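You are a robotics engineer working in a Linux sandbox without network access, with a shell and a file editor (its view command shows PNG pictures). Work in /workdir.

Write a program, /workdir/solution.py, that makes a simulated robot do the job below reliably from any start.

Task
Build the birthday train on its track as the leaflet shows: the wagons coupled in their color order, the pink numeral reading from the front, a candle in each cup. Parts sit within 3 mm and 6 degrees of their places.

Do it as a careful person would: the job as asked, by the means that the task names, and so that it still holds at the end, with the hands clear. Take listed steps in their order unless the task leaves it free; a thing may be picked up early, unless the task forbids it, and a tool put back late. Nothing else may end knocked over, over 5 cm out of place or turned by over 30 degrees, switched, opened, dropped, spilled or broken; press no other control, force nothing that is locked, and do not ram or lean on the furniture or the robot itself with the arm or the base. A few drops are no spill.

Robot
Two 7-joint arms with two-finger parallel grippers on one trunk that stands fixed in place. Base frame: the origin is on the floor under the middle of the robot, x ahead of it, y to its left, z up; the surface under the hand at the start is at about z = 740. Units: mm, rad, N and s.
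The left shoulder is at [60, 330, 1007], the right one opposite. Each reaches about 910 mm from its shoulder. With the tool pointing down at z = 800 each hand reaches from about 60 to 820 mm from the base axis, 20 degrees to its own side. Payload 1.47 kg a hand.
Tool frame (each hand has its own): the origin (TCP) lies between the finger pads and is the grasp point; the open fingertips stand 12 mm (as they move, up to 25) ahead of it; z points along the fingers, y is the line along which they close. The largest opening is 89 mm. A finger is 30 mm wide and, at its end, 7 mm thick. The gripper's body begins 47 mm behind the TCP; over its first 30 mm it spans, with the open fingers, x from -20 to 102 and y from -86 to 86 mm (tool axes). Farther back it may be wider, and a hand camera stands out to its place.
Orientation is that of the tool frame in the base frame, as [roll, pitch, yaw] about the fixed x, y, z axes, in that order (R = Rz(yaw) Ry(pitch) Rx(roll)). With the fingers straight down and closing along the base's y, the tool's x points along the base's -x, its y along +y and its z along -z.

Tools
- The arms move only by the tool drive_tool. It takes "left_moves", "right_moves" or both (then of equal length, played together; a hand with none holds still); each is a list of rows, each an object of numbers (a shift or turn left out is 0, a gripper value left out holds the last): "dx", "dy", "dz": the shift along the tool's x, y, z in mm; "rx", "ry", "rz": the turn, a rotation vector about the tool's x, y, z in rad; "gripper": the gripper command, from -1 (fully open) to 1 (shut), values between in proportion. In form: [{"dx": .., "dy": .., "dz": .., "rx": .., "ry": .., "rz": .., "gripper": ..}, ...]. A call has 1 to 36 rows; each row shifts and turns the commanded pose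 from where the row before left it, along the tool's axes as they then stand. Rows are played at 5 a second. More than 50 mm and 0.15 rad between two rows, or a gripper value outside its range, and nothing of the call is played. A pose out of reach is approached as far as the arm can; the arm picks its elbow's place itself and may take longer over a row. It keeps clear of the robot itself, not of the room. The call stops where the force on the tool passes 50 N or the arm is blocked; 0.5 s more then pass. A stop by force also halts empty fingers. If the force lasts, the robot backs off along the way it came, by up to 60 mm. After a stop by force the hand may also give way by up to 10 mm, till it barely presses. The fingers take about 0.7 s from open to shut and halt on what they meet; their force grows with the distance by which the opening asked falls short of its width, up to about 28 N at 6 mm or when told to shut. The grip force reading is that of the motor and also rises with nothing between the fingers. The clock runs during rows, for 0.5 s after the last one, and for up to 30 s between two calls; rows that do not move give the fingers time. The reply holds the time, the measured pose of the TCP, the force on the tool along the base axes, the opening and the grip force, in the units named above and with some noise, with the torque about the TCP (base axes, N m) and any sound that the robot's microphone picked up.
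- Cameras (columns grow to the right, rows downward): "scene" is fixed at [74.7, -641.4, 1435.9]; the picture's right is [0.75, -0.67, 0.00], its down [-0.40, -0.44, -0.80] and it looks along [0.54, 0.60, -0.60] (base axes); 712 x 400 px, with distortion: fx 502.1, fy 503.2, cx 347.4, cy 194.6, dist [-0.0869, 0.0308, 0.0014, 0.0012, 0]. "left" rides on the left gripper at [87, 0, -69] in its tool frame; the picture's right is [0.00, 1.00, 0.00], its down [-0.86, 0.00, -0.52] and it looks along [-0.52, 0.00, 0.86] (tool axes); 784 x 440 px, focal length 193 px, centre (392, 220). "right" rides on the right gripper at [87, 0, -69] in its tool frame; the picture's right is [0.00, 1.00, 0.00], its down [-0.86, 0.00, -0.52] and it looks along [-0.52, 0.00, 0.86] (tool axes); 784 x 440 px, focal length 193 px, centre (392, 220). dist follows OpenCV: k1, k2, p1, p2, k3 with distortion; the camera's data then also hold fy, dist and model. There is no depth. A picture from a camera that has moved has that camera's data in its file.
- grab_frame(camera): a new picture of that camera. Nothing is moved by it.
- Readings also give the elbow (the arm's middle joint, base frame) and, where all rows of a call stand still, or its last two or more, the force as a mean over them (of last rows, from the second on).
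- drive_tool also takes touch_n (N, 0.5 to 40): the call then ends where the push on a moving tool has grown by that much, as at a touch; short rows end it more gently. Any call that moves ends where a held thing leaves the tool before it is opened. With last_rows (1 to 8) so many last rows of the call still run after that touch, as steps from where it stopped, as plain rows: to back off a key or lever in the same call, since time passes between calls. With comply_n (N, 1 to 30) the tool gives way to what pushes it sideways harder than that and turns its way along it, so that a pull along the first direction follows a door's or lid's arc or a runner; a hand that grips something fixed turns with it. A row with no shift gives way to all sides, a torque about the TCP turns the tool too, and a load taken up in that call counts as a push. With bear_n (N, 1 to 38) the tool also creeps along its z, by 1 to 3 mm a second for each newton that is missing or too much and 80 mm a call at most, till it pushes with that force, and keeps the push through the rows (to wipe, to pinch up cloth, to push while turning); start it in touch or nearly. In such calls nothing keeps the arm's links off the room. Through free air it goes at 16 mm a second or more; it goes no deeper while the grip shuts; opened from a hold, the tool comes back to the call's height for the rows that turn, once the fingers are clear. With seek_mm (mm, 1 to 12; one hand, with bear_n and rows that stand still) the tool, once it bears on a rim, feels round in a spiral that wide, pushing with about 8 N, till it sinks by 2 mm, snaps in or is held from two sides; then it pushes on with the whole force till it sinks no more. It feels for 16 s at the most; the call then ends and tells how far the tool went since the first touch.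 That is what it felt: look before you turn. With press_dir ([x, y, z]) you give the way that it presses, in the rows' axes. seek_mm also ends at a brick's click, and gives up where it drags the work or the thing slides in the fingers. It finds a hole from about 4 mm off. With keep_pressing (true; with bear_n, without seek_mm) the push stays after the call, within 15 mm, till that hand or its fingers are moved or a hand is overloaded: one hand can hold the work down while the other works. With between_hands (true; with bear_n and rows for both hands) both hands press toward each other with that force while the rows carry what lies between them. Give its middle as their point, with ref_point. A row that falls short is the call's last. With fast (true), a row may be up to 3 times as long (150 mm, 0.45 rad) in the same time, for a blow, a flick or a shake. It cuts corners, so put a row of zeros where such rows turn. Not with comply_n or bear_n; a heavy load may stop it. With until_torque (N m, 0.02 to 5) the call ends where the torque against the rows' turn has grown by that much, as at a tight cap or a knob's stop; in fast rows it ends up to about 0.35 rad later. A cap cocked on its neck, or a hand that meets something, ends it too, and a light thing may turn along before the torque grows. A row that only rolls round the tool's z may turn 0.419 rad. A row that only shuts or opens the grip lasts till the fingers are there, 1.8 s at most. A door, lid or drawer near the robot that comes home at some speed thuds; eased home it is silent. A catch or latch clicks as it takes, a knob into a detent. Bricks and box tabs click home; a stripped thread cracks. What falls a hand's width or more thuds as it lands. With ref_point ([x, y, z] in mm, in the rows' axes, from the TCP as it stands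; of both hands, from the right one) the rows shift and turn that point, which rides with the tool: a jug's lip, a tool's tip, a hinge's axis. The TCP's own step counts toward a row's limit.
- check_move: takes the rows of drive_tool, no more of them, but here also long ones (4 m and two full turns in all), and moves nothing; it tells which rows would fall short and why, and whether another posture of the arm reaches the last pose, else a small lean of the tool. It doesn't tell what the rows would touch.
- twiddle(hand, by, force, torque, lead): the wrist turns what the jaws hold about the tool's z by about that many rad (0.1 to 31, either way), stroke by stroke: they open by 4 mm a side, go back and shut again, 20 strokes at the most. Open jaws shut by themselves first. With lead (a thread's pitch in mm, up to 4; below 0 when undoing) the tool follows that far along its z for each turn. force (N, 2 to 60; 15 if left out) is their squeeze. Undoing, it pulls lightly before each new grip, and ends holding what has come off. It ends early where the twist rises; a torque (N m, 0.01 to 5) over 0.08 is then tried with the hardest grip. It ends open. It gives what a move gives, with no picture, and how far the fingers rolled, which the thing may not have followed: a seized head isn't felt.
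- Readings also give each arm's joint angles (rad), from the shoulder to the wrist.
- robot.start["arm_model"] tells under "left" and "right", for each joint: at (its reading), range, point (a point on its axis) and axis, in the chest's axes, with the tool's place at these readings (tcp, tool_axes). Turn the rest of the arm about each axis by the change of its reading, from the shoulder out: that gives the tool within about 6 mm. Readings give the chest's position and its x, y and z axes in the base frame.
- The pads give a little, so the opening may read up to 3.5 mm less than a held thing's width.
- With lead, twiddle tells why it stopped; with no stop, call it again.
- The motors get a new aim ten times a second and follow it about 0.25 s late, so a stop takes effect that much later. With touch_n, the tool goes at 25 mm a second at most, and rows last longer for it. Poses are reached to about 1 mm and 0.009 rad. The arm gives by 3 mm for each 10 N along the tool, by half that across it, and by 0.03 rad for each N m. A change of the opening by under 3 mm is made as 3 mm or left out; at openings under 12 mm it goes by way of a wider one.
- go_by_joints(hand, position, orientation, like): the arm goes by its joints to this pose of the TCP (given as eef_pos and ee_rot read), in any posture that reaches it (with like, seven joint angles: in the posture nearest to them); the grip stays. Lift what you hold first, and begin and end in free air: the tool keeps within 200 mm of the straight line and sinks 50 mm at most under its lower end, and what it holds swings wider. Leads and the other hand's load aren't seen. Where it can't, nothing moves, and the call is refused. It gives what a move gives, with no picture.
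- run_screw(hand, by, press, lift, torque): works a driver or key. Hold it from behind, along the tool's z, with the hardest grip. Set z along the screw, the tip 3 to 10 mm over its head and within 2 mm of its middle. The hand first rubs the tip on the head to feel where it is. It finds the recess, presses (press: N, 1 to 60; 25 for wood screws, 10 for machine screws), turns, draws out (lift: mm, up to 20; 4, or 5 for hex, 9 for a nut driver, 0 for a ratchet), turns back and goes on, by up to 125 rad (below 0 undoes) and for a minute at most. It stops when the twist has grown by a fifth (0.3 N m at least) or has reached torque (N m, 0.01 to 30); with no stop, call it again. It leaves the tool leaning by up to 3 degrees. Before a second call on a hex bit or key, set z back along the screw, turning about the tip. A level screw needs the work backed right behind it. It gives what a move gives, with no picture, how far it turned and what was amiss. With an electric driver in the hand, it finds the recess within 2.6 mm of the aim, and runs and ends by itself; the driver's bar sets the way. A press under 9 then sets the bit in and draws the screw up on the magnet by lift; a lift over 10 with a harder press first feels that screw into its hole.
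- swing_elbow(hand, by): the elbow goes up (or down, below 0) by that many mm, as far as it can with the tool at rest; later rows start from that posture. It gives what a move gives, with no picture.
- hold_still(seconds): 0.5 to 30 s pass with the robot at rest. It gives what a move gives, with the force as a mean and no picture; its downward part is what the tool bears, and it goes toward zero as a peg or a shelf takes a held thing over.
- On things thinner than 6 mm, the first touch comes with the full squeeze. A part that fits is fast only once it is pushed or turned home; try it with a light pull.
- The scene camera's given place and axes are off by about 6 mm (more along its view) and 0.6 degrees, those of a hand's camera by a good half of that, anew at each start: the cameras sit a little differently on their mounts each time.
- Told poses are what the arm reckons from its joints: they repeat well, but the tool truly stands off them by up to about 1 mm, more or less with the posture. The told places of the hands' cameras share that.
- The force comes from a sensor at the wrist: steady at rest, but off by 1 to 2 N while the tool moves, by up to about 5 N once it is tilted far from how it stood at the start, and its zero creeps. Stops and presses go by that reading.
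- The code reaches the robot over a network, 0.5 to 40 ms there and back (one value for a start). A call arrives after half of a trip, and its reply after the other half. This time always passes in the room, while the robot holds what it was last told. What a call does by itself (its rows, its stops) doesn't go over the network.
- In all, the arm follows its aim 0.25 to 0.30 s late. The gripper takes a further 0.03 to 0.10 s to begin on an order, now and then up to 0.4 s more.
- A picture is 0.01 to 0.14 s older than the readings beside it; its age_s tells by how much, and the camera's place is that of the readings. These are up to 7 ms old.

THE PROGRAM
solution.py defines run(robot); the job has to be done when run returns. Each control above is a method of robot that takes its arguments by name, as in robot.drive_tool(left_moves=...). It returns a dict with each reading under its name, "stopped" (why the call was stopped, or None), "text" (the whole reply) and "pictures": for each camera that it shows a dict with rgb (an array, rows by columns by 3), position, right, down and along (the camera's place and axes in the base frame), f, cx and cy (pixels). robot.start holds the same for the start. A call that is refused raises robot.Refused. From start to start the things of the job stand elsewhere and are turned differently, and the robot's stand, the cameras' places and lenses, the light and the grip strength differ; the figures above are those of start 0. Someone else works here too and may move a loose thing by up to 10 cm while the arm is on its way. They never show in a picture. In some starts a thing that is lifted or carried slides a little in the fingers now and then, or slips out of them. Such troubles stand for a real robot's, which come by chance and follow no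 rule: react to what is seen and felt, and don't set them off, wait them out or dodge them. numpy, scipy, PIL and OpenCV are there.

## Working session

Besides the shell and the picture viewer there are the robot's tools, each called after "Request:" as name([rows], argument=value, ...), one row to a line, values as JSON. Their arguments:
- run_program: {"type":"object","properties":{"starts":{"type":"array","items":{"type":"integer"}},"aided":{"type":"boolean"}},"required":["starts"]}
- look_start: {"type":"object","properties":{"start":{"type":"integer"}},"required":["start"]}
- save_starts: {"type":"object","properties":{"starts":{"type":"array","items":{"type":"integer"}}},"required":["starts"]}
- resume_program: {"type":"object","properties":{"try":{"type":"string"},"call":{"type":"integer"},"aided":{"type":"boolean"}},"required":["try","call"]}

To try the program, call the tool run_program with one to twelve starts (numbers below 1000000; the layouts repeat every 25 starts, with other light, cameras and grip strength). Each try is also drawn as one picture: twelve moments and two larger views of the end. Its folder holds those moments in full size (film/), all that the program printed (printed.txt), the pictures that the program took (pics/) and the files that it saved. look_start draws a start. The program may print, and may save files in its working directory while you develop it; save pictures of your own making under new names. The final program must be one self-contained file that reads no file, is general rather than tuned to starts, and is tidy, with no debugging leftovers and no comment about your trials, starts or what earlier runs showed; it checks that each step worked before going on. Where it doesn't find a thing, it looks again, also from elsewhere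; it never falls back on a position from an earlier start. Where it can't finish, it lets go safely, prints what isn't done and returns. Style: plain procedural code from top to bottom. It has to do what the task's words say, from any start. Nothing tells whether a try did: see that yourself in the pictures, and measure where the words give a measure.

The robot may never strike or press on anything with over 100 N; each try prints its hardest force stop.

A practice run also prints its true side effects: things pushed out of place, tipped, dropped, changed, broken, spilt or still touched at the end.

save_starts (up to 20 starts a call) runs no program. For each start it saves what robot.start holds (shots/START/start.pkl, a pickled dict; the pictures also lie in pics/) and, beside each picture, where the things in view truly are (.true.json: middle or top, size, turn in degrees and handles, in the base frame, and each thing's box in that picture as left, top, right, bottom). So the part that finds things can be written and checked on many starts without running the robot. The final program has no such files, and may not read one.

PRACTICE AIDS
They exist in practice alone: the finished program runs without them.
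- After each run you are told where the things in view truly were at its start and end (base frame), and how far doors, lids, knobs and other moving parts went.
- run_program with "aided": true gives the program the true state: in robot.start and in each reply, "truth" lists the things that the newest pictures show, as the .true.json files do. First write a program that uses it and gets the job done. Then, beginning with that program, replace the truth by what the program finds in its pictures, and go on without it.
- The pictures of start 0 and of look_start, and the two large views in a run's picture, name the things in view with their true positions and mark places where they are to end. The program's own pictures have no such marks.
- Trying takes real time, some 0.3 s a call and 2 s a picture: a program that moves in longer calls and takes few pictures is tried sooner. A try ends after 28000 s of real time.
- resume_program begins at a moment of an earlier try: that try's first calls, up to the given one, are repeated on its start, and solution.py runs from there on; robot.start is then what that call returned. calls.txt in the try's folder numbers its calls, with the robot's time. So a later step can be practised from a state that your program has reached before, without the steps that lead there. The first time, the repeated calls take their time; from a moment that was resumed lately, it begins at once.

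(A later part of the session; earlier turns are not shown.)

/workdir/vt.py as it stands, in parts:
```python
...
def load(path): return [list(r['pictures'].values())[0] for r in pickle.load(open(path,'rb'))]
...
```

Request:
run_program(starts=[3,18,20,21,4,6,7,11,15,16,22,9], aided=true)

```text
start 3: the program ran to its end; ended at 739 s after 420 calls; force stops 0; side effects: none; picture: runs/018_start3/film.png
truly, at the start (base frame, mm): train track middle [535.0, 0.0, 768.0], turned -90.0 degrees; engine boiler middle [421.0, -14.0, 767.0], turned -159.0 degrees; smoke stack middle [702.0, 394.0, 755.0], turned -114.0 degrees; engine cab middle [592.0, 479.0, 763.0], turned 26.0 degrees; purple wagon middle [639.0, 109.0, 755.0], turned -72.0 degrees; blue wagon middle [610.0, 360.0, 755.0], turned -66.0 degrees; orange wagon middle [744.0, 113.0, 755.0], turned -100.0 degrees; number four middle [377.0, -260.0, 772.0], turned -25.0 degrees; candle cup middle [651.0, -51.0, 750.0], turned -68.0 degrees; birthday candle middle [751.0, -129.0, 781.0], turned -100.0 degrees; candle cup middle [669.0, -193.0, 750.0], turned 69.0 degrees; birthday candle middle [742.0, -178.0, 781.0], turned -100.0 degrees; candle cup middle [644.0, -309.0, 750.0], turned -88.0 degrees; birthday candle middle [733.0, -228.0, 781.0], turned -100.0 degrees; candle cup middle [601.0, -305.0, 750.0], turned 166.0 degrees; birthday candle middle [724.0, -277.0, 781.0], turned -100.0 degrees
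truly, at the end (base frame, mm): train track middle [535.0, 0.0, 768.0], turned -90.0 degrees; engine boiler middle [535.0, 186.0, 801.0], turned -90.0 degrees; smoke stack middle [535.0, 199.0, 832.0], turned 127.0 degrees; engine cab middle [535.0, 132.0, 805.0], turned 1.0 degrees; purple wagon middle [535.0, 50.0, 767.0], turned -90.0 degrees; blue wagon middle [536.0, -53.0, 767.0], turned -90.0 degrees; orange wagon middle [535.0, -155.0, 767.0], turned -90.0 degrees; number four middle [535.0, 49.0, 806.0], turned -89.0 degrees; candle cup middle [536.0, -31.0, 784.0], turned -127.0 degrees; birthday candle middle [536.0, -31.0, 814.0], turned -45.0 degrees; candle cup middle [536.0, -76.0, 784.0], turned -112.0 degrees; birthday candle middle [536.0, -76.0, 814.0], turned -30.0 degrees; candle cup middle [536.0, -178.0, 784.0], turned -66.0 degrees; birthday candle middle [535.0, -134.0, 814.0], turned 165.0 degrees; candle cup middle [535.0, -134.0, 784.0], turned 75.0 degrees; birthday candle middle [536.0, -179.0, 814.0], turned 164.0 degrees
blue wagon: it may have left its place
orange wagon: it may have left its place
The train is built.
clock 739 real 962

start 18: the program ran to its end; ended at 547 s after 353 calls; force stops 0; side effects: none; picture: runs/018_start18/film.png
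truly, at the start (base frame, mm): train track middle [496.0, 66.0, 768.0], turned -86.0 degrees; engine boiler middle [625.0, 318.0, 767.0], turned -124.0 degrees; smoke stack middle [651.0, 390.0, 755.0], turned 48.0 degrees; engine cab middle [465.0, 386.0, 763.0], turned 17.0 degrees; purple wagon middle [628.0, 148.0, 755.0], turned -116.0 degrees; blue wagon middle [765.0, 334.0, 755.0], turned -101.0 degrees; orange wagon middle [752.0, 123.0, 755.0], turned -95.0 degrees; number four middle [761.0, -363.0, 772.0], turned -102.0 degrees; candle cup middle [606.0, -152.0, 750.0], turned -63.0 degrees; birthday candle middle [746.0, -137.0, 781.0], turned -100.0 degrees; candle cup middle [615.0, -203.0, 750.0], turned -62.0 degrees; birthday candle middle [737.0, -186.0, 781.0], turned -100.0 degrees; candle cup middle [582.0, -302.0, 750.0], turned -150.0 degrees; birthday candle middle [728.0, -235.0, 781.0], turned -100.0 degrees; candle cup middle [548.0, -253.0, 750.0], turned -67.0 degrees; birthday candle middle [719.0, -284.0, 781.0], turned -100.0 degrees
truly, at the end (base frame, mm): train track middle [496.0, 66.0, 768.0], turned -86.0 degrees; engine boiler middle [483.0, 252.0, 801.0], turned -86.0 degrees; smoke stack middle [483.0, 265.0, 832.0], turned -83.0 degrees; engine cab middle [487.0, 198.0, 805.0], turned 4.0 degrees; purple wagon middle [493.0, 117.0, 767.0], turned -86.0 degrees; blue wagon middle [500.0, 16.0, 767.0], turned -86.0 degrees; orange wagon middle [507.0, -86.0, 767.0], turned -86.0 degrees; number four middle [493.0, 116.0, 806.0], turned -86.0 degrees; candle cup middle [498.0, 37.0, 784.0], turned -88.0 degrees; birthday candle middle [499.0, 37.0, 814.0], turned -56.0 degrees; candle cup middle [502.0, -8.0, 784.0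], turned -69.0 degrees; birthday candle middle [502.0, -8.0, 814.0], turned -87.0 degrees; candle cup middle [509.0, -109.0, 784.0], turned 155.0 degrees; birthday candle middle [506.0, -64.0, 814.0], turned 79.0 degrees; candle cup middle [505.0, -64.0, 784.0], turned -152.0 degrees; birthday candle middle [509.0, -109.0, 814.0], turned 154.0 degrees
The train is built.
clock 547 real 783

start 20: the program ran to its end; ended at 516 s after 311 calls; force stops 0; side effects: none; picture: runs/018_start20/film.png
truly, at the start (base frame, mm): train track middle [535.0, 100.0, 768.0], turned -90.0 degrees; engine boiler middle [473.0, 445.0, 767.0], turned -178.0 degrees; smoke stack middle [687.0, 591.0, 755.0], turned -104.0 degrees; engine cab middle [367.0, 171.0, 763.0], turned 1.0 degrees; purple wagon middle [655.0, 330.0, 755.0], turned -108.0 degrees; blue wagon middle [771.0, 421.0, 755.0], turned -77.0 degrees; orange wagon middle [745.0, 258.0, 755.0], turned -87.0 degrees; number four middle [647.0, 58.0, 772.0], turned -37.0 degrees; candle cup middle [637.0, -82.0, 750.0], turned 69.0 degrees; birthday candle middle [712.0, -2.0, 781.0], turned -91.0 degrees; candle cup middle [493.0, -195.0, 750.0], turned -102.0 degrees; birthday candle middle [712.0, -52.0, 781.0], turned -91.0 degrees; candle cup middle [539.0, -216.0, 750.0], turned -125.0 degrees; birthday candle middle [711.0, -102.0, 781.0], turned -91.0 degrees; candle cup middle [694.0, -271.0, 750.0], turned -179.0 degrees; birthday candle middle [710.0, -152.0, 781.0], turned -91.0 degrees
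truly, at the end (base frame, mm): train track middle [535.0, 100.0, 768.0], turned -90.0 degrees; engine boiler middle [535.0, 286.0, 801.0], turned -90.0 degrees; smoke stack middle [536.0, 299.0, 832.0], turned -104.0 degrees; engine cab middle [535.0, 232.0, 805.0], turned -180.0 degrees; purple wagon middle [536.0, 151.0, 767.0], turned -90.0 degrees; blue wagon middle [536.0, 50.0, 767.0], turned -90.0 degrees; orange wagon middle [536.0, -52.0, 767.0], turned -90.0 degrees; number four middle [536.0, 150.0, 806.0], turned -90.0 degrees; candle cup middle [536.0, 72.0, 784.0], turned -80.0 degrees; birthday candle middle [536.0, 72.0, 814.0], turned -14.0 degrees; candle cup middle [537.0, 28.0, 784.0], turned -85.0 degrees; birthday candle middle [537.0, 28.0, 814.0], turned 31.0 degrees; candle cup middle [537.0, -31.0, 784.0], turned 68.0 degrees; birthday candle middle [537.0, -31.0, 814.0], turned 15.0 degrees; candle cup middle [536.0, -75.0, 784.0], turned 120.0 degrees; birthday candle middle [536.0, -75.0, 814.0], turned -165.0 degrees
boiler: it is no longer there
The train is built.
clock 516 real 712

start 21: the program ran to its end; ended at 484 s after 300 calls; force stops 0; side effects: none; picture: runs/018_start21/film.png
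truly, at the start (base frame, mm): train track middle [541.0, 41.0, 768.0], turned -92.0 degrees; engine boiler middle [408.0, 184.0, 767.0], turned -39.0 degrees; smoke stack middle [440.0, 333.0, 755.0], turned -167.0 degrees; engine cab middle [644.0, 498.0, 763.0], turned 98.0 degrees; purple wagon middle [636.0, 89.0, 755.0], turned -90.0 degrees; blue wagon middle [619.0, 377.0, 755.0], turned -171.0 degrees; orange wagon middle [745.0, 141.0, 755.0], turned -92.0 degrees; number four middle [348.0, -209.0, 772.0], turned -174.0 degrees; candle cup middle [704.0, -99.0, 750.0], turned -72.0 degrees; birthday candle middle [773.0, -213.0, 781.0], turned -96.0 degrees; candle cup middle [630.0, -156.0, 750.0], turned -92.0 degrees; birthday candle middle [768.0, -263.0, 781.0], turned -96.0 degrees; candle cup middle [579.0, -298.0, 750.0], turned -123.0 degrees; birthday candle middle [762.0, -312.0, 781.0], turned -96.0 degrees; candle cup middle [603.0, -225.0, 750.0], turned -40.0 degrees; birthday candle middle [757.0, -362.0, 781.0], turned -96.0 degrees
truly, at the end (base frame, mm): train track middle [541.0, 41.0, 768.0], turned -92.0 degrees; engine boiler middle [547.0, 227.0, 801.0], turned -92.0 degrees; smoke stack middle [547.0, 241.0, 832.0], turned 100.0 degrees; engine cab middle [544.0, 173.0, 805.0], turned 88.0 degrees; purple wagon middle [542.0, 92.0, 767.0], turned -92.0 degrees; blue wagon middle [540.0, -10.0, 767.0], turned -92.0 degrees; orange wagon middle [537.0, -111.0, 767.0], turned -92.0 degrees; number four middle [542.0, 91.0, 806.0], turned -92.0 degrees; candle cup middle [540.0, -32.0, 784.0], turned 155.0 degrees; birthday candle middle [541.0, 11.0, 814.0], turned -16.0 degrees; candle cup middle [541.0, 12.0, 784.0],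 turned -153.0 degrees; birthday candle middle [540.0, -32.0, 814.0], turned -2.0 degrees; candle cup middle [536.0, -134.0, 784.0], turned 56.0 degrees; birthday candle middle [538.0, -90.0, 814.0], turned -2.0 degrees; candle cup middle [538.0, -90.0, 784.0], turned -70.0 degrees; birthday candle middle [536.0, -133.0, 814.0], turned -2.0 degrees
The train is built.
clock 484 real 709

start 4: the program ran to its end; ended at 514 s after 322 calls; force stops 0; side effects: none; picture: runs/018_start4/film.png
truly, at the start (base frame, mm): train track middle [524.0, 103.0, 768.0], turned -99.0 degrees; engine boiler middle [662.0, 487.0, 767.0], turned 5.0 degrees; smoke stack middle [469.0, 392.0, 755.0], turned 39.0 degrees; engine cab middle [624.0, 388.0, 763.0], turned -32.0 degrees; purple wagon middle [647.0, 145.0, 755.0], turned -94.0 degrees; blue wagon middle [705.0, 327.0, 755.0], turned -98.0 degrees; orange wagon middle [736.0, 179.0, 755.0], turned -90.0 degrees; number four middle [684.0, -231.0, 772.0], turned -90.0 degrees; candle cup middle [752.0, -111.0, 750.0], turned -55.0 degrees; birthday candle middle [743.0, -204.0, 781.0], turned -95.0 degrees; candle cup middle [651.0, -142.0, 750.0], turned -109.0 degrees; birthday candle middle [739.0, -254.0, 781.0], turned -95.0 degrees; candle cup middle [516.0, -285.0, 750.0], turned -76.0 degrees; birthday candle middle [735.0, -304.0, 781.0], turned -95.0 degrees; candle cup middle [495.0, -354.0, 750.0], turned -67.0 degrees; birthday candle middle [731.0, -354.0, 781.0], turned -95.0 degrees
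truly, at the end (base frame, mm): train track middle [524.0, 103.0, 768.0], turned -99.0 degrees; engine boiler middle [554.0, 287.0, 801.0], turned -99.0 degrees; smoke stack middle [556.0, 300.0, 832.0], turned -57.0 degrees; engine cab middle [545.0, 234.0, 805.0], turned 171.0 degrees; purple wagon middle [532.0, 152.0, 767.0], turned -99.0 degrees; blue wagon middle [517.0, 52.0, 767.0], turned -99.0 degrees; orange wagon middle [501.0, -48.0, 767.0], turned -99.0 degrees; number four middle [533.0, 152.0, 806.0], turned -99.0 degrees; candle cup middle [514.0, 31.0, 784.0], turned -175.0 degrees; birthday candle middle [520.0, 74.0, 814.0], turned -68.0 degrees; candle cup middle [520.0, 74.0, 784.0], turned 154.0 degrees; birthday candle middle [514.0, 31.0, 814.0], turned -145.0 degrees; candle cup middle [504.0, -27.0, 784.0], turned 119.0 degrees; birthday candle middle [504.0, -27.0, 814.0], turned 125.0 degrees; candle cup middle [497.0, -70.0, 784.0], turned -108.0 degrees; birthday candle middle [497.0, -70.0, 814.0], turned 170.0 degrees
cup 2: it is no longer there
The train is built.
clock 514 real 718

start 6: the program ran to its end; ended at 502 s after 310 calls; force stops 0; side effects: none; picture: runs/018_start6/film.png
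truly, at the start (base frame, mm): train track middle [540.0, 2.0, 768.0], turned -91.0 degrees; engine boiler middle [512.0, 300.0, 767.0], turned -116.0 degrees; smoke stack middle [336.0, 222.0, 755.0], turned -44.0 degrees; engine cab middle [633.0, 21.0, 763.0], turned 43.0 degrees; purple wagon middle [655.0, 158.0, 755.0], turned -99.0 degrees; blue wagon middle [788.0, 347.0, 755.0], turned 47.0 degrees; orange wagon middle [741.0, 167.0, 755.0], turned -95.0 degrees; number four middle [376.0, -129.0, 772.0], turned 173.0 degrees; candle cup middle [662.0, -85.0, 750.0], turned -127.0 degrees; birthday candle middle [717.0, -203.0, 781.0], turned -86.0 degrees; candle cup middle [664.0, -228.0, 750.0], turned 54.0 degrees; birthday candle middle [721.0, -252.0, 781.0], turned -86.0 degrees; candle cup middle [550.0, -322.0, 750.0], turned -111.0 degrees; birthday candle middle [724.0, -302.0, 781.0], turned -86.0 degrees; candle cup middle [561.0, -402.0, 750.0], turned -52.0 degrees; birthday candle middle [728.0, -352.0, 781.0], turned -86.0 degrees
truly, at the end (base frame, mm): train track middle [540.0, 2.0, 768.0], turned -91.0 degrees; engine boiler middle [543.0, 188.0, 801.0], turned -91.0 degrees; smoke stack middle [544.0, 201.0, 832.0], turned -60.0 degrees; engine cab middle [542.0, 134.0, 805.0], turned -91.0 degrees; purple wagon middle [541.0, 52.0, 767.0], turned -91.0 degrees; blue wagon middle [540.0, -48.0, 767.0], turned -91.0 degrees; orange wagon middle [537.0, -151.0, 767.0], turned -91.0 degrees; number four middle [541.0, 52.0, 806.0], turned -92.0 degrees; candle cup middle [540.0, -27.0, 784.0], turned -142.0 degrees; birthday candle middle [540.0, -27.0, 814.0], turned 120.0 degrees; candle cup middle [539.0, -72.0, 784.0], turned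 -50.0 degrees; birthday candle middle [538.0, -72.0, 814.0], turned 119.0 degrees; candle cup middle [538.0, -129.0, 784.0], turned -171.0 degrees; birthday candle middle [538.0, -130.0, 814.0], turned 164.0 degrees; candle cup middle [537.0, -173.0, 784.0], turned -60.0 degrees; birthday candle middle [537.0, -173.0, 814.0], turned 164.0 degrees
The train is built.
clock 502 real 716

start 7: the program ran to its end; ended at 523 s after 322 calls; force stops 0; side effects: none; picture: runs/018_start7/film.png
truly, at the start (base frame, mm): train track middle [488.0, -34.0, 768.0], turned -97.0 degrees; engine boiler middle [585.0, 240.0, 767.0], turned 179.0 degrees; smoke stack middle [761.0, 261.0, 755.0], turned 91.0 degrees; engine cab middle [700.0, 322.0, 763.0], turned 77.0 degrees; purple wagon middle [633.0, 96.0, 755.0], turned -105.0 degrees; blue wagon middle [733.0, 421.0, 755.0], turned 18.0 degrees; orange wagon middle [752.0, 144.0, 755.0], turned -95.0 degrees; number four middle [618.0, -385.0, 772.0], turned 83.0 degrees; candle cup middle [583.0, -126.0, 750.0], turned -98.0 degrees; birthday candle middle [704.0, -129.0, 781.0], turned -99.0 degrees; candle cup middle [602.0, -252.0, 750.0], turned -102.0 degrees; birthday candle middle [696.0, -179.0, 781.0], turned -99.0 degrees; candle cup middle [560.0, -332.0, 750.0], turned -64.0 degrees; birthday candle middle [689.0, -228.0, 781.0], turned -99.0 degrees; candle cup middle [720.0, -356.0, 750.0], turned 119.0 degrees; birthday candle middle [681.0, -278.0, 781.0], turned -99.0 degrees
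truly, at the end (base frame, mm): train track middle [488.0, -34.0, 768.0], turned -97.0 degrees; engine boiler middle [510.0, 151.0, 801.0], turned -97.0 degrees; smoke stack middle [512.0, 163.0, 832.0], turned -125.0 degrees; engine cab middle [503.0, 98.0, 805.0], turned -97.0 degrees; purple wagon middle [493.0, 17.0, 767.0], turned -97.0 degrees; blue wagon middle [482.0, -85.0, 767.0], turned -96.0 degrees; orange wagon middle [471.0, -187.0, 767.0], turned -97.0 degrees; number four middle [493.0, 16.0, 806.0], turned -98.0 degrees; candle cup middle [485.0, -64.0, 784.0], turned -135.0 degrees; birthday candle middle [486.0, -64.0, 814.0], turned 175.0 degrees; candle cup middle [479.0, -107.0, 784.0], turned 42.0 degrees; birthday candle middle [479.0, -107.0, 814.0], turned 159.0 degrees; candle cup middle [474.0, -166.0, 784.0], turned -163.0 degrees; birthday candle middle [473.0, -166.0, 814.0], turned 174.0 degrees; candle cup middle [468.0, -210.0, 784.0], turned 152.0 degrees; birthday candle middle [469.0, -210.0, 814.0], turned 173.0 degrees
The train is built.
clock 523 real 758

start 11: the program ran to its end; ended at 534 s after 352 calls; force stops 0; side effects: none; picture: runs/018_start11/film.png
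truly, at the start (base frame, mm): train track middle [525.0, 69.0, 768.0], turned -90.0 degrees; engine boiler middle [366.0, 183.0, 767.0], turned 71.0 degrees; smoke stack middle [502.0, 432.0, 755.0], turned -58.0 degrees; engine cab middle [729.0, 274.0, 763.0], turned 162.0 degrees; purple wagon middle [650.0, 222.0, 755.0], turned -81.0 degrees; blue wagon middle [662.0, 346.0, 755.0], turned 1.0 degrees; orange wagon middle [744.0, 159.0, 755.0], turned -84.0 degrees; number four middle [861.0, -297.0, 772.0], turned 95.0 degrees; candle cup middle [622.0, -42.0, 750.0], turned -63.0 degrees; birthday candle middle [730.0, -35.0, 781.0], turned -85.0 degrees; candle cup middle [671.0, -158.0, 750.0], turned -99.0 degrees; birthday candle middle [734.0, -85.0, 781.0], turned -85.0 degrees; candle cup middle [688.0, -264.0, 750.0], turned 21.0 degrees; birthday candle middle [738.0, -135.0, 781.0], turned -85.0 degrees; candle cup middle [530.0, -231.0, 750.0], turned -100.0 degrees; birthday candle middle [742.0, -185.0, 781.0], turned -85.0 degrees
truly, at the end (base frame, mm): train track middle [525.0, 69.0, 768.0], turned -90.0 degrees; engine boiler middle [525.0, 255.0, 801.0], turned -90.0 degrees; smoke stack middle [526.0, 268.0, 832.0], turned -121.0 degrees; engine cab middle [525.0, 202.0, 805.0], turned 0.0 degrees; purple wagon middle [525.0, 119.0, 767.0], turned -90.0 degrees; blue wagon middle [526.0, 17.0, 767.0], turned -90.0 degrees; orange wagon middle [525.0, -87.0, 767.0], turned -90.0 degrees; number four middle [525.0, 118.0, 806.0], turned -90.0 degrees; candle cup middle [525.0, 38.0, 784.0], turned -167.0 degrees; birthday candle middle [526.0, 39.0, 814.0], turned 1.0 degrees; candle cup middle [526.0, -6.0, 784.0], turned -83.0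 degrees; birthday candle middle [526.0, -6.0, 814.0], turned -15.0 degrees; candle cup middle [526.0, -109.0, 784.0], turned -85.0 degrees; birthday candle middle [526.0, -65.0, 814.0], turned -14.0 degrees; candle cup middle [525.0, -65.0, 784.0], turned 125.0 degrees; birthday candle middle [526.0, -110.0, 814.0], turned -15.0 degrees
The train is built.
clock 534 real 764

start 15: the program ran to its end; ended at 508 s after 317 calls; force stops 0; side effects: none; picture: runs/018_start15/film.png
truly, at the start (base frame, mm): train track middle [502.0, -91.0, 768.0], turned -103.0 degrees; engine boiler middle [545.0, 236.0, 767.0], turned 20.0 degrees; smoke stack middle [529.0, 343.0, 755.0], turned 4.0 degrees; engine cab middle [358.0, 199.0, 763.0], turned -28.0 degrees; purple wagon middle [654.0, 105.0, 755.0], turned -85.0 degrees; blue wagon middle [714.0, 397.0, 755.0], turned -68.0 degrees; orange wagon middle [740.0, 116.0, 755.0], turned -90.0 degrees; number four middle [639.0, -30.0, 772.0], turned -140.0 degrees; candle cup middle [625.0, -193.0, 750.0], turned -66.0 degrees; birthday candle middle [700.0, -231.0, 781.0], turned -76.0 degrees; candle cup middle [627.0, -282.0, 750.0], turned -91.0 degrees; birthday candle middle [713.0, -280.0, 781.0], turned -76.0 degrees; candle cup middle [600.0, -362.0, 750.0], turned -108.0 degrees; birthday candle middle [725.0, -328.0, 781.0], turned -76.0 degrees; candle cup middle [593.0, -443.0, 750.0], turned -28.0 degrees; birthday candle middle [738.0, -377.0, 781.0], turned -76.0 degrees
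truly, at the end (base frame, mm): train track middle [503.0, -91.0, 768.0], turned -103.0 degrees; engine boiler middle [543.0, 91.0, 801.0], turned -103.0 degrees; smoke stack middle [546.0, 103.0, 832.0], turned -148.0 degrees; engine cab middle [531.0, 38.0, 805.0], turned -102.0 degrees; purple wagon middle [514.0, -42.0, 767.0], turned -103.0 degrees; blue wagon middle [492.0, -141.0, 767.0], turned -103.0 degrees; orange wagon middle [470.0, -240.0, 767.0], turned -102.0 degrees; number four middle [513.0, -42.0, 806.0], turned -103.0 degrees; candle cup middle [497.0, -120.0, 784.0], turned 177.0 degrees; birthday candle middle [498.0, -120.0, 814.0], turned -162.0 degrees; candle cup middle [488.0, -163.0, 784.0], turned 46.0 degrees; birthday candle middle [488.0, -163.0, 814.0], turned 152.0 degrees; candle cup middle [473.0, -219.0, 784.0], turned 120.0 degrees; birthday candle middle [474.0, -219.0, 814.0], turned 153.0 degrees; candle cup middle [465.0, -262.0, 784.0], turned -10.0 degrees; birthday candle middle [465.0, -262.0, 814.0], turned 154.0 degrees
The train is built.
clock 508 real 715

start 16: the program ran to its end; ended at 570 s after 344 calls; force stops 0; side effects: none; picture: runs/018_start16/film.png
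truly, at the start (base frame, mm): train track middle [551.0, -82.0, 768.0], turned -92.0 degrees; engine boiler middle [330.0, 15.0, 767.0], turned 153.0 degrees; smoke stack middle [302.0, 241.0, 755.0], turned 175.0 degrees; engine cab middle [711.0, -108.0, 763.0], turned -13.0 degrees; purple wagon middle [648.0, 84.0, 755.0], turned -89.0 degrees; blue wagon middle [656.0, 273.0, 755.0], turned -85.0 degrees; orange wagon middle [738.0, 124.0, 755.0], turned -94.0 degrees; number four middle [837.0, -365.0, 772.0], turned 168.0 degrees; candle cup middle [736.0, -209.0, 750.0], turned -120.0 degrees; birthday candle middle [703.0, -278.0, 781.0], turned -84.0 degrees; candle cup middle [634.0, -317.0, 750.0], turned -133.0 degrees; birthday candle middle [709.0, -327.0, 781.0], turned -84.0 degrees; candle cup middle [579.0, -388.0, 750.0], turned -126.0 degrees; birthday candle middle [714.0, -377.0, 781.0], turned -84.0 degrees; candle cup middle [610.0, -506.0, 750.0], turned 134.0 degrees; birthday candle middle [720.0, -427.0, 781.0], turned -84.0 degrees
truly, at the end (base frame, mm): train track middle [551.0, -82.0, 768.0], turned -92.0 degrees; engine boiler middle [557.0, 104.0, 801.0], turned -92.0 degrees; smoke stack middle [557.0, 117.0, 832.0], turned 159.0 degrees; engine cab middle [555.0, 51.0, 805.0], turned 88.0 degrees; purple wagon middle [553.0, -31.0, 767.0], turned -91.0 degrees; blue wagon middle [550.0, -133.0, 767.0], turned -92.0 degrees; orange wagon middle [547.0, -235.0, 767.0], turned -92.0 degrees; number four middle [553.0, -32.0, 806.0], turned -92.0 degrees; candle cup middle [550.0, -112.0, 784.0], turned 113.0 degrees; birthday candle middle [550.0, -112.0, 814.0], turned -137.0 degrees; candle cup middle [549.0, -155.0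, 784.0], turned 22.0 degrees; birthday candle middle [550.0, -156.0, 814.0], turned 178.0 degrees; candle cup middle [547.0, -213.0, 784.0], turned 155.0 degrees; birthday candle middle [547.0, -213.0, 814.0], turned 148.0 degrees; candle cup middle [546.0, -257.0, 784.0], turned -11.0 degrees; birthday candle middle [546.0, -258.0, 814.0], turned 164.0 degrees
cup 4: it is no longer there
The train is built.
clock 570 real 784

start 22: the program ran to its end; ended at 576 s after 359 calls; force stops 0; side effects: none; picture: runs/018_start22/film.png
truly, at the start (base frame, mm): train track middle [529.0, -28.0, 768.0], turned -84.0 degrees; engine boiler middle [709.0, 38.0, 767.0], turned 73.0 degrees; smoke stack middle [639.0, 503.0, 755.0], turned -45.0 degrees; engine cab middle [528.0, 284.0, 763.0], turned 57.0 degrees; purple wagon middle [674.0, 163.0, 755.0], turned -87.0 degrees; blue wagon middle [675.0, 343.0, 755.0], turned -93.0 degrees; orange wagon middle [758.0, 199.0, 755.0], turned -97.0 degrees; number four middle [562.0, -396.0, 772.0], turned -32.0 degrees; candle cup middle [701.0, -96.0, 750.0], turned -53.0 degrees; birthday candle middle [675.0, -226.0, 781.0], turned -89.0 degrees; candle cup middle [725.0, -151.0, 750.0], turned -57.0 degrees; birthday candle middle [676.0, -276.0, 781.0], turned -89.0 degrees; candle cup middle [567.0, -296.0, 750.0], turned -95.0 degrees; birthday candle middle [677.0, -326.0, 781.0], turned -89.0 degrees; candle cup middle [601.0, -348.0, 750.0], turned 116.0 degrees; birthday candle middle [678.0, -376.0, 781.0], turned -89.0 degrees
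truly, at the end (base frame, mm): train track middle [529.0, -28.0, 768.0], turned -84.0 degrees; engine boiler middle [510.0, 156.0, 801.0], turned -84.0 degrees; smoke stack middle [509.0, 169.0, 832.0], turned -159.0 degrees; engine cab middle [515.0, 103.0, 805.0], turned -84.0 degrees; purple wagon middle [524.0, 21.0, 767.0], turned -84.0 degrees; blue wagon middle [535.0, -82.0, 767.0], turned -84.0 degrees; orange wagon middle [546.0, -184.0, 767.0], turned -84.0 degrees; number four middle [524.0, 20.0, 806.0], turned -84.0 degrees; candle cup middle [533.0, -60.0, 784.0], turned -32.0 degrees; birthday candle middle [533.0, -60.0, 814.0], turned 111.0 degrees; candle cup middle [537.0, -105.0, 784.0], turned 82.0 degrees; birthday candle middle [537.0, -105.0, 814.0], turned -159.0 degrees; candle cup middle [544.0, -164.0, 784.0], turned 134.0 degrees; birthday candle middle [544.0, -164.0, 814.0], turned -174.0 degrees; candle cup middle [549.0, -207.0, 784.0], turned -43.0 degrees; birthday candle middle [549.0, -208.0, 814.0], turned -173.0 degrees
cab: it is no longer there
The train is built.
clock 576 real 805

start 9: the program ran to its end; ended at 498 s after 306 calls; force stops 0; side effects: none; picture: runs/018_start9/film.png
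truly, at the start (base frame, mm): train track middle [539.0, -4.0, 768.0], turned -94.0 degrees; engine boiler middle [429.0, 178.0, 767.0], turned -113.0 degrees; smoke stack middle [411.0, 360.0, 755.0], turned -22.0 degrees; engine cab middle [791.0, 306.0, 763.0], turned -178.0 degrees; purple wagon middle [658.0, 200.0, 755.0], turned -89.0 degrees; blue wagon middle [670.0, 326.0, 755.0], turned -161.0 degrees; orange wagon middle [736.0, 171.0, 755.0], turned -97.0 degrees; number four middle [875.0, -350.0, 772.0], turned -64.0 degrees; candle cup middle [628.0, -60.0, 750.0], turned -117.0 degrees; birthday candle middle [748.0, -119.0, 781.0], turned -107.0 degrees; candle cup middle [630.0, -213.0, 750.0], turned 104.0 degrees; birthday candle middle [733.0, -167.0, 781.0], turned -107.0 degrees; candle cup middle [618.0, -272.0, 750.0], turned -30.0 degrees; birthday candle middle [719.0, -215.0, 781.0], turned -107.0 degrees; candle cup middle [633.0, -394.0, 750.0], turned 1.0 degrees; birthday candle middle [704.0, -263.0, 781.0], turned -107.0 degrees
truly, at the end (base frame, mm): train track middle [539.0, -4.0, 768.0], turned -94.0 degrees; engine boiler middle [552.0, 181.0, 801.0], turned -94.0 degrees; smoke stack middle [552.0, 194.0, 832.0], turned -130.0 degrees; engine cab middle [548.0, 128.0, 805.0], turned -94.0 degrees; purple wagon middle [543.0, 46.0, 767.0], turned -94.0 degrees; blue wagon middle [536.0, -55.0, 767.0], turned -94.0 degrees; orange wagon middle [530.0, -156.0, 767.0], turned -94.0 degrees; number four middle [543.0, 46.0, 806.0], turned -94.0 degrees; candle cup middle [537.0, -33.0, 784.0], turned -162.0 degrees; birthday candle middle [537.0, -33.0, 814.0], turned -64.0 degrees; candle cup middle [535.0, -78.0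, 784.0], turned -124.0 degrees; birthday candle middle [535.0, -77.0, 814.0], turned -79.0 degrees; candle cup middle [531.0, -136.0, 784.0], turned -70.0 degrees; birthday candle middle [532.0, -136.0, 814.0], turned -124.0 degrees; candle cup middle [528.0, -180.0, 784.0], turned -139.0 degrees; birthday candle middle [529.0, -180.0, 814.0], turned -154.0 degrees
The train is built.
clock 498 real 711
```

```bash
cd /workdir && export OMP_NUM_THREADS=1 && python3 stats.py 018 q; cat > wagstat.py <<'E'
import sys, glob, pickle, numpy as np
for run in sorted(glob.glob(f'/workdir/runs/{sys.argv[1]}_start*'), key=lambda r: int(r.split('start')[-1])):
    hist={}; tr=None
    for f in sorted(glob.glob(run+'/view*.pkl')):
        T={t['name']:t for t in pickle.load(open(f,'rb'))['truth'] or []}
        tr=T.get('train track',tr)
        if not tr: continue
        a=np.radians(tr['yaw']); ax=np.array([np.cos(a),np.sin(a)])
        for i,k in enumerate(('purple','blue','orange')):
            t=T.get(k+' wagon')
            if t and abs(t['centre'][2]-767)<1.1:
                e=round(float((np.array(t['centre'][:2])-tr['centre'][:2])@ax-(-51+102*i)))
                h=hist.setdefault(k,[])
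                if not h or h[-1][1]!=e: h.append((int(f[-7:-4]),e))
    print(run.split('start')[-1], ' | '.join(k[0]+' '+' '.join(f'{e:+d}@{v}' for v,e in h[:7]) for k,h in hist.items()))
E
python3 wagstat.py 018; python3 wagstat.py 017; ls start0/pics; python3 -c "
import json; d=json.load(open('start0/pics/000_scene.json')); print(d.keys())"
```

```text
3: boilL3 cabL1 stacL5 purpL1 blueL1 oranL/201 numeL1 cp1R2 cp2R3 cp3R1 cp4R3 cn1R/101 cn2R/101 cn3R1 cn4R1 blue oran cp1 cp2 cp3 cp4 cn1 cn2 cn3 cn4
4: boilL1 cabL1 stacL1 purpL1 blueL1 oranL1 numeR4 cp1R1 cp2R/10[it is no longer there] cp2 cp2R1 cp3R1 cp4R1 cn1R/101 cn2R1 cn3R1 cn4R1
6: boilL1 cabL1 stacL1 purpL1 blueL/101 oranL1 numeL2 cp1R1 cp2R3 cp3R1 cp4R1 cn1R1 cn2R1 cn3R1 cn4R1
7: boilL2 cabL1 stacL/101 purpL1 blueL1 oranL/101 numeR4 cp1R1 cp2R1 cp3R1 cp4R2 cn1R1 cn2R1 cn3R1 cn4R1
9: boilL1 cabL/101 stacL1 purpL1 blueL1 oranL1 numeR/351 cp1R1 cp2R1 cp3R1 cp4R1 cn1R/101 cn2R/101 cn3R1 cn4R1
11: boilL8 cabL1 stacL1 purpL1 blueL1 oranL1 numeR*/20 numeR4 cp1R1 cp2R2 cp3R1 cp4R1 cn1R/101 cn2R/101 cn3R/101 cn4R/101
15: boilL2 cabL1 stacL1 purpL1 blueL1 oranL/101 numeL2 cp1R1 cp2R1 cp3R1 cp4R3 cn1R1 cn2R1 cn3R1 cn4R1
16: boilL1 cabR1 stacL/101 purpL*/10 purpL1 blueL1 oranL/201 numeR/205 cp1R1 cp2R1 cp3R1 cp4R[it is no longer there] cp4 cp4R1 cn1R1 cn2R1 cn3R1 cn4R1
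18: boilL5 cabL1 stacL1 purpL1 blueL1 oranL/201 numeR2 cp1R1 cp2R1 cp3R1 cp4R1 cn1R/101 cn2R/109 cn3R1 cn4R1
20: boilL[it is no longer there] boil boilL1 cabL1 stacL1 purpL1 blueL/201 oranL1 numeL1 cp1R1 cp2R1 cp3R1 cp4R1 cn1R/101 cn2R/101 cn3R/101 cn4R1
21: boilL1 cabL1 stacL1 purpL1 blueL1 oranL1 numeL1 cp1R1 cp2R1 cp3R1 cp4R1 cn1R/101 cn2R/101 cn3R/101 cn4R/101
22: boilL3 cabL[it is no longer there] cab cabL2 stacL3 purpL1 blueL2 oranL/101 numeR7 cp1R1 cp2R1 cp3R1 cp4R1 cn1R1 cn2R1 cn3R1 cn4R1
{'boiler': (np.float64(2.4), 8), 'cab': (np.float64(1.1), 2), 'stack': (np.float64(1.5), 5), 'purple': (np.float64(1.0), 1), 'blue': (np.float64(1.1), 2), 'orange': (np.float64(1.0), 1), 'numeral': (np.float64(2.8), 7), 'cup': (np.float64(1.2), 3), 'candle': (np.float64(1.2), 9)}
boiler 214 [0.13 0.57 0.67 0.82 0.91]
track 890 [0.56 0.62 0.69 0.79 0.91]
cab 139 [0.09 0.67 0.81 0.9  0.96]
stack 133 [0.83 0.86 0.91 0.96 1.  ]
purple 270 [0.31 0.7  0.81 0.89 0.94]
blue 428 [0.71 0.75 0.79 0.86 0.95]
orange 387 [0.67 0.73 0.81 0.88 0.96]
numeral 155 [0.69 0.8  0.85 0.93 0.98]
cup 806 [0.   0.59 0.67 0.81 0.91]
rack 151 [0.66 0.7  0.76 0.9  0.98]
candle 609 [0.59 0.67 0.8  0.98 1.  ]
3 p +1@27 | b +3@32 +2@47 | o +3@37 +2@62
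4 p +1@27 | b +0@32 | o +0@37
6 p +1@27 | b +0@32 -1@52 | o +0@37
7 p +0@27 | b +0@32 | o +1@37
9 p +1@27 | b +0@32 | o -1@37
11 p +1@28 | b +2@33 +1@56 | o +3@38
15 p +1@27 | b +0@32 | o +0@37
16 p +1@30 +0@45 | b +0@35 | o +0@40
18 p +1@27 +0@42 | b +0@32 -1@73 | o -1@37
20 p +1@31 +0@36 | b -1@36 | o +0@41 -1@66
21 p +0@27 | b +0@32 | o -1@37
22 p +2@31 | b +3@36 | o +5@41 +4@52
1 p +1@30 | b +0@35 | o +0@40
3 p +1@27 +0@57 | b +1@32 -1@37 | o -1@37 -2@57 +0@91
10 p +0@28 | b +0@43 | o +1@48 +0@73
12 p +0@29 +1@44 +0@45 | b +1@34 | o +0@39
13 p +0@27 | b +0@32 | o +1@37 +0@58 -1@63
14 p +2@27 | b +1@32 | o +1@37
17 p +0@27 | b +0@32 | o -1@37
19 p +1@30 | b +1@35 +0@59 | o +1@40
23 p +1@42 | b +1@47 +0@62 | o +0@52
24 p +1@34 | b +1@39 +0@54 | o +0@44 +1@72
000_left.json
000_left.png
000_right.json
000_right.png
000_scene.json
000_scene.png
dict_keys(['position', 'right', 'down', 'along', 'f', 'cx', 'cy', 'fy', 'dist', 'model', 'age_s'])
```

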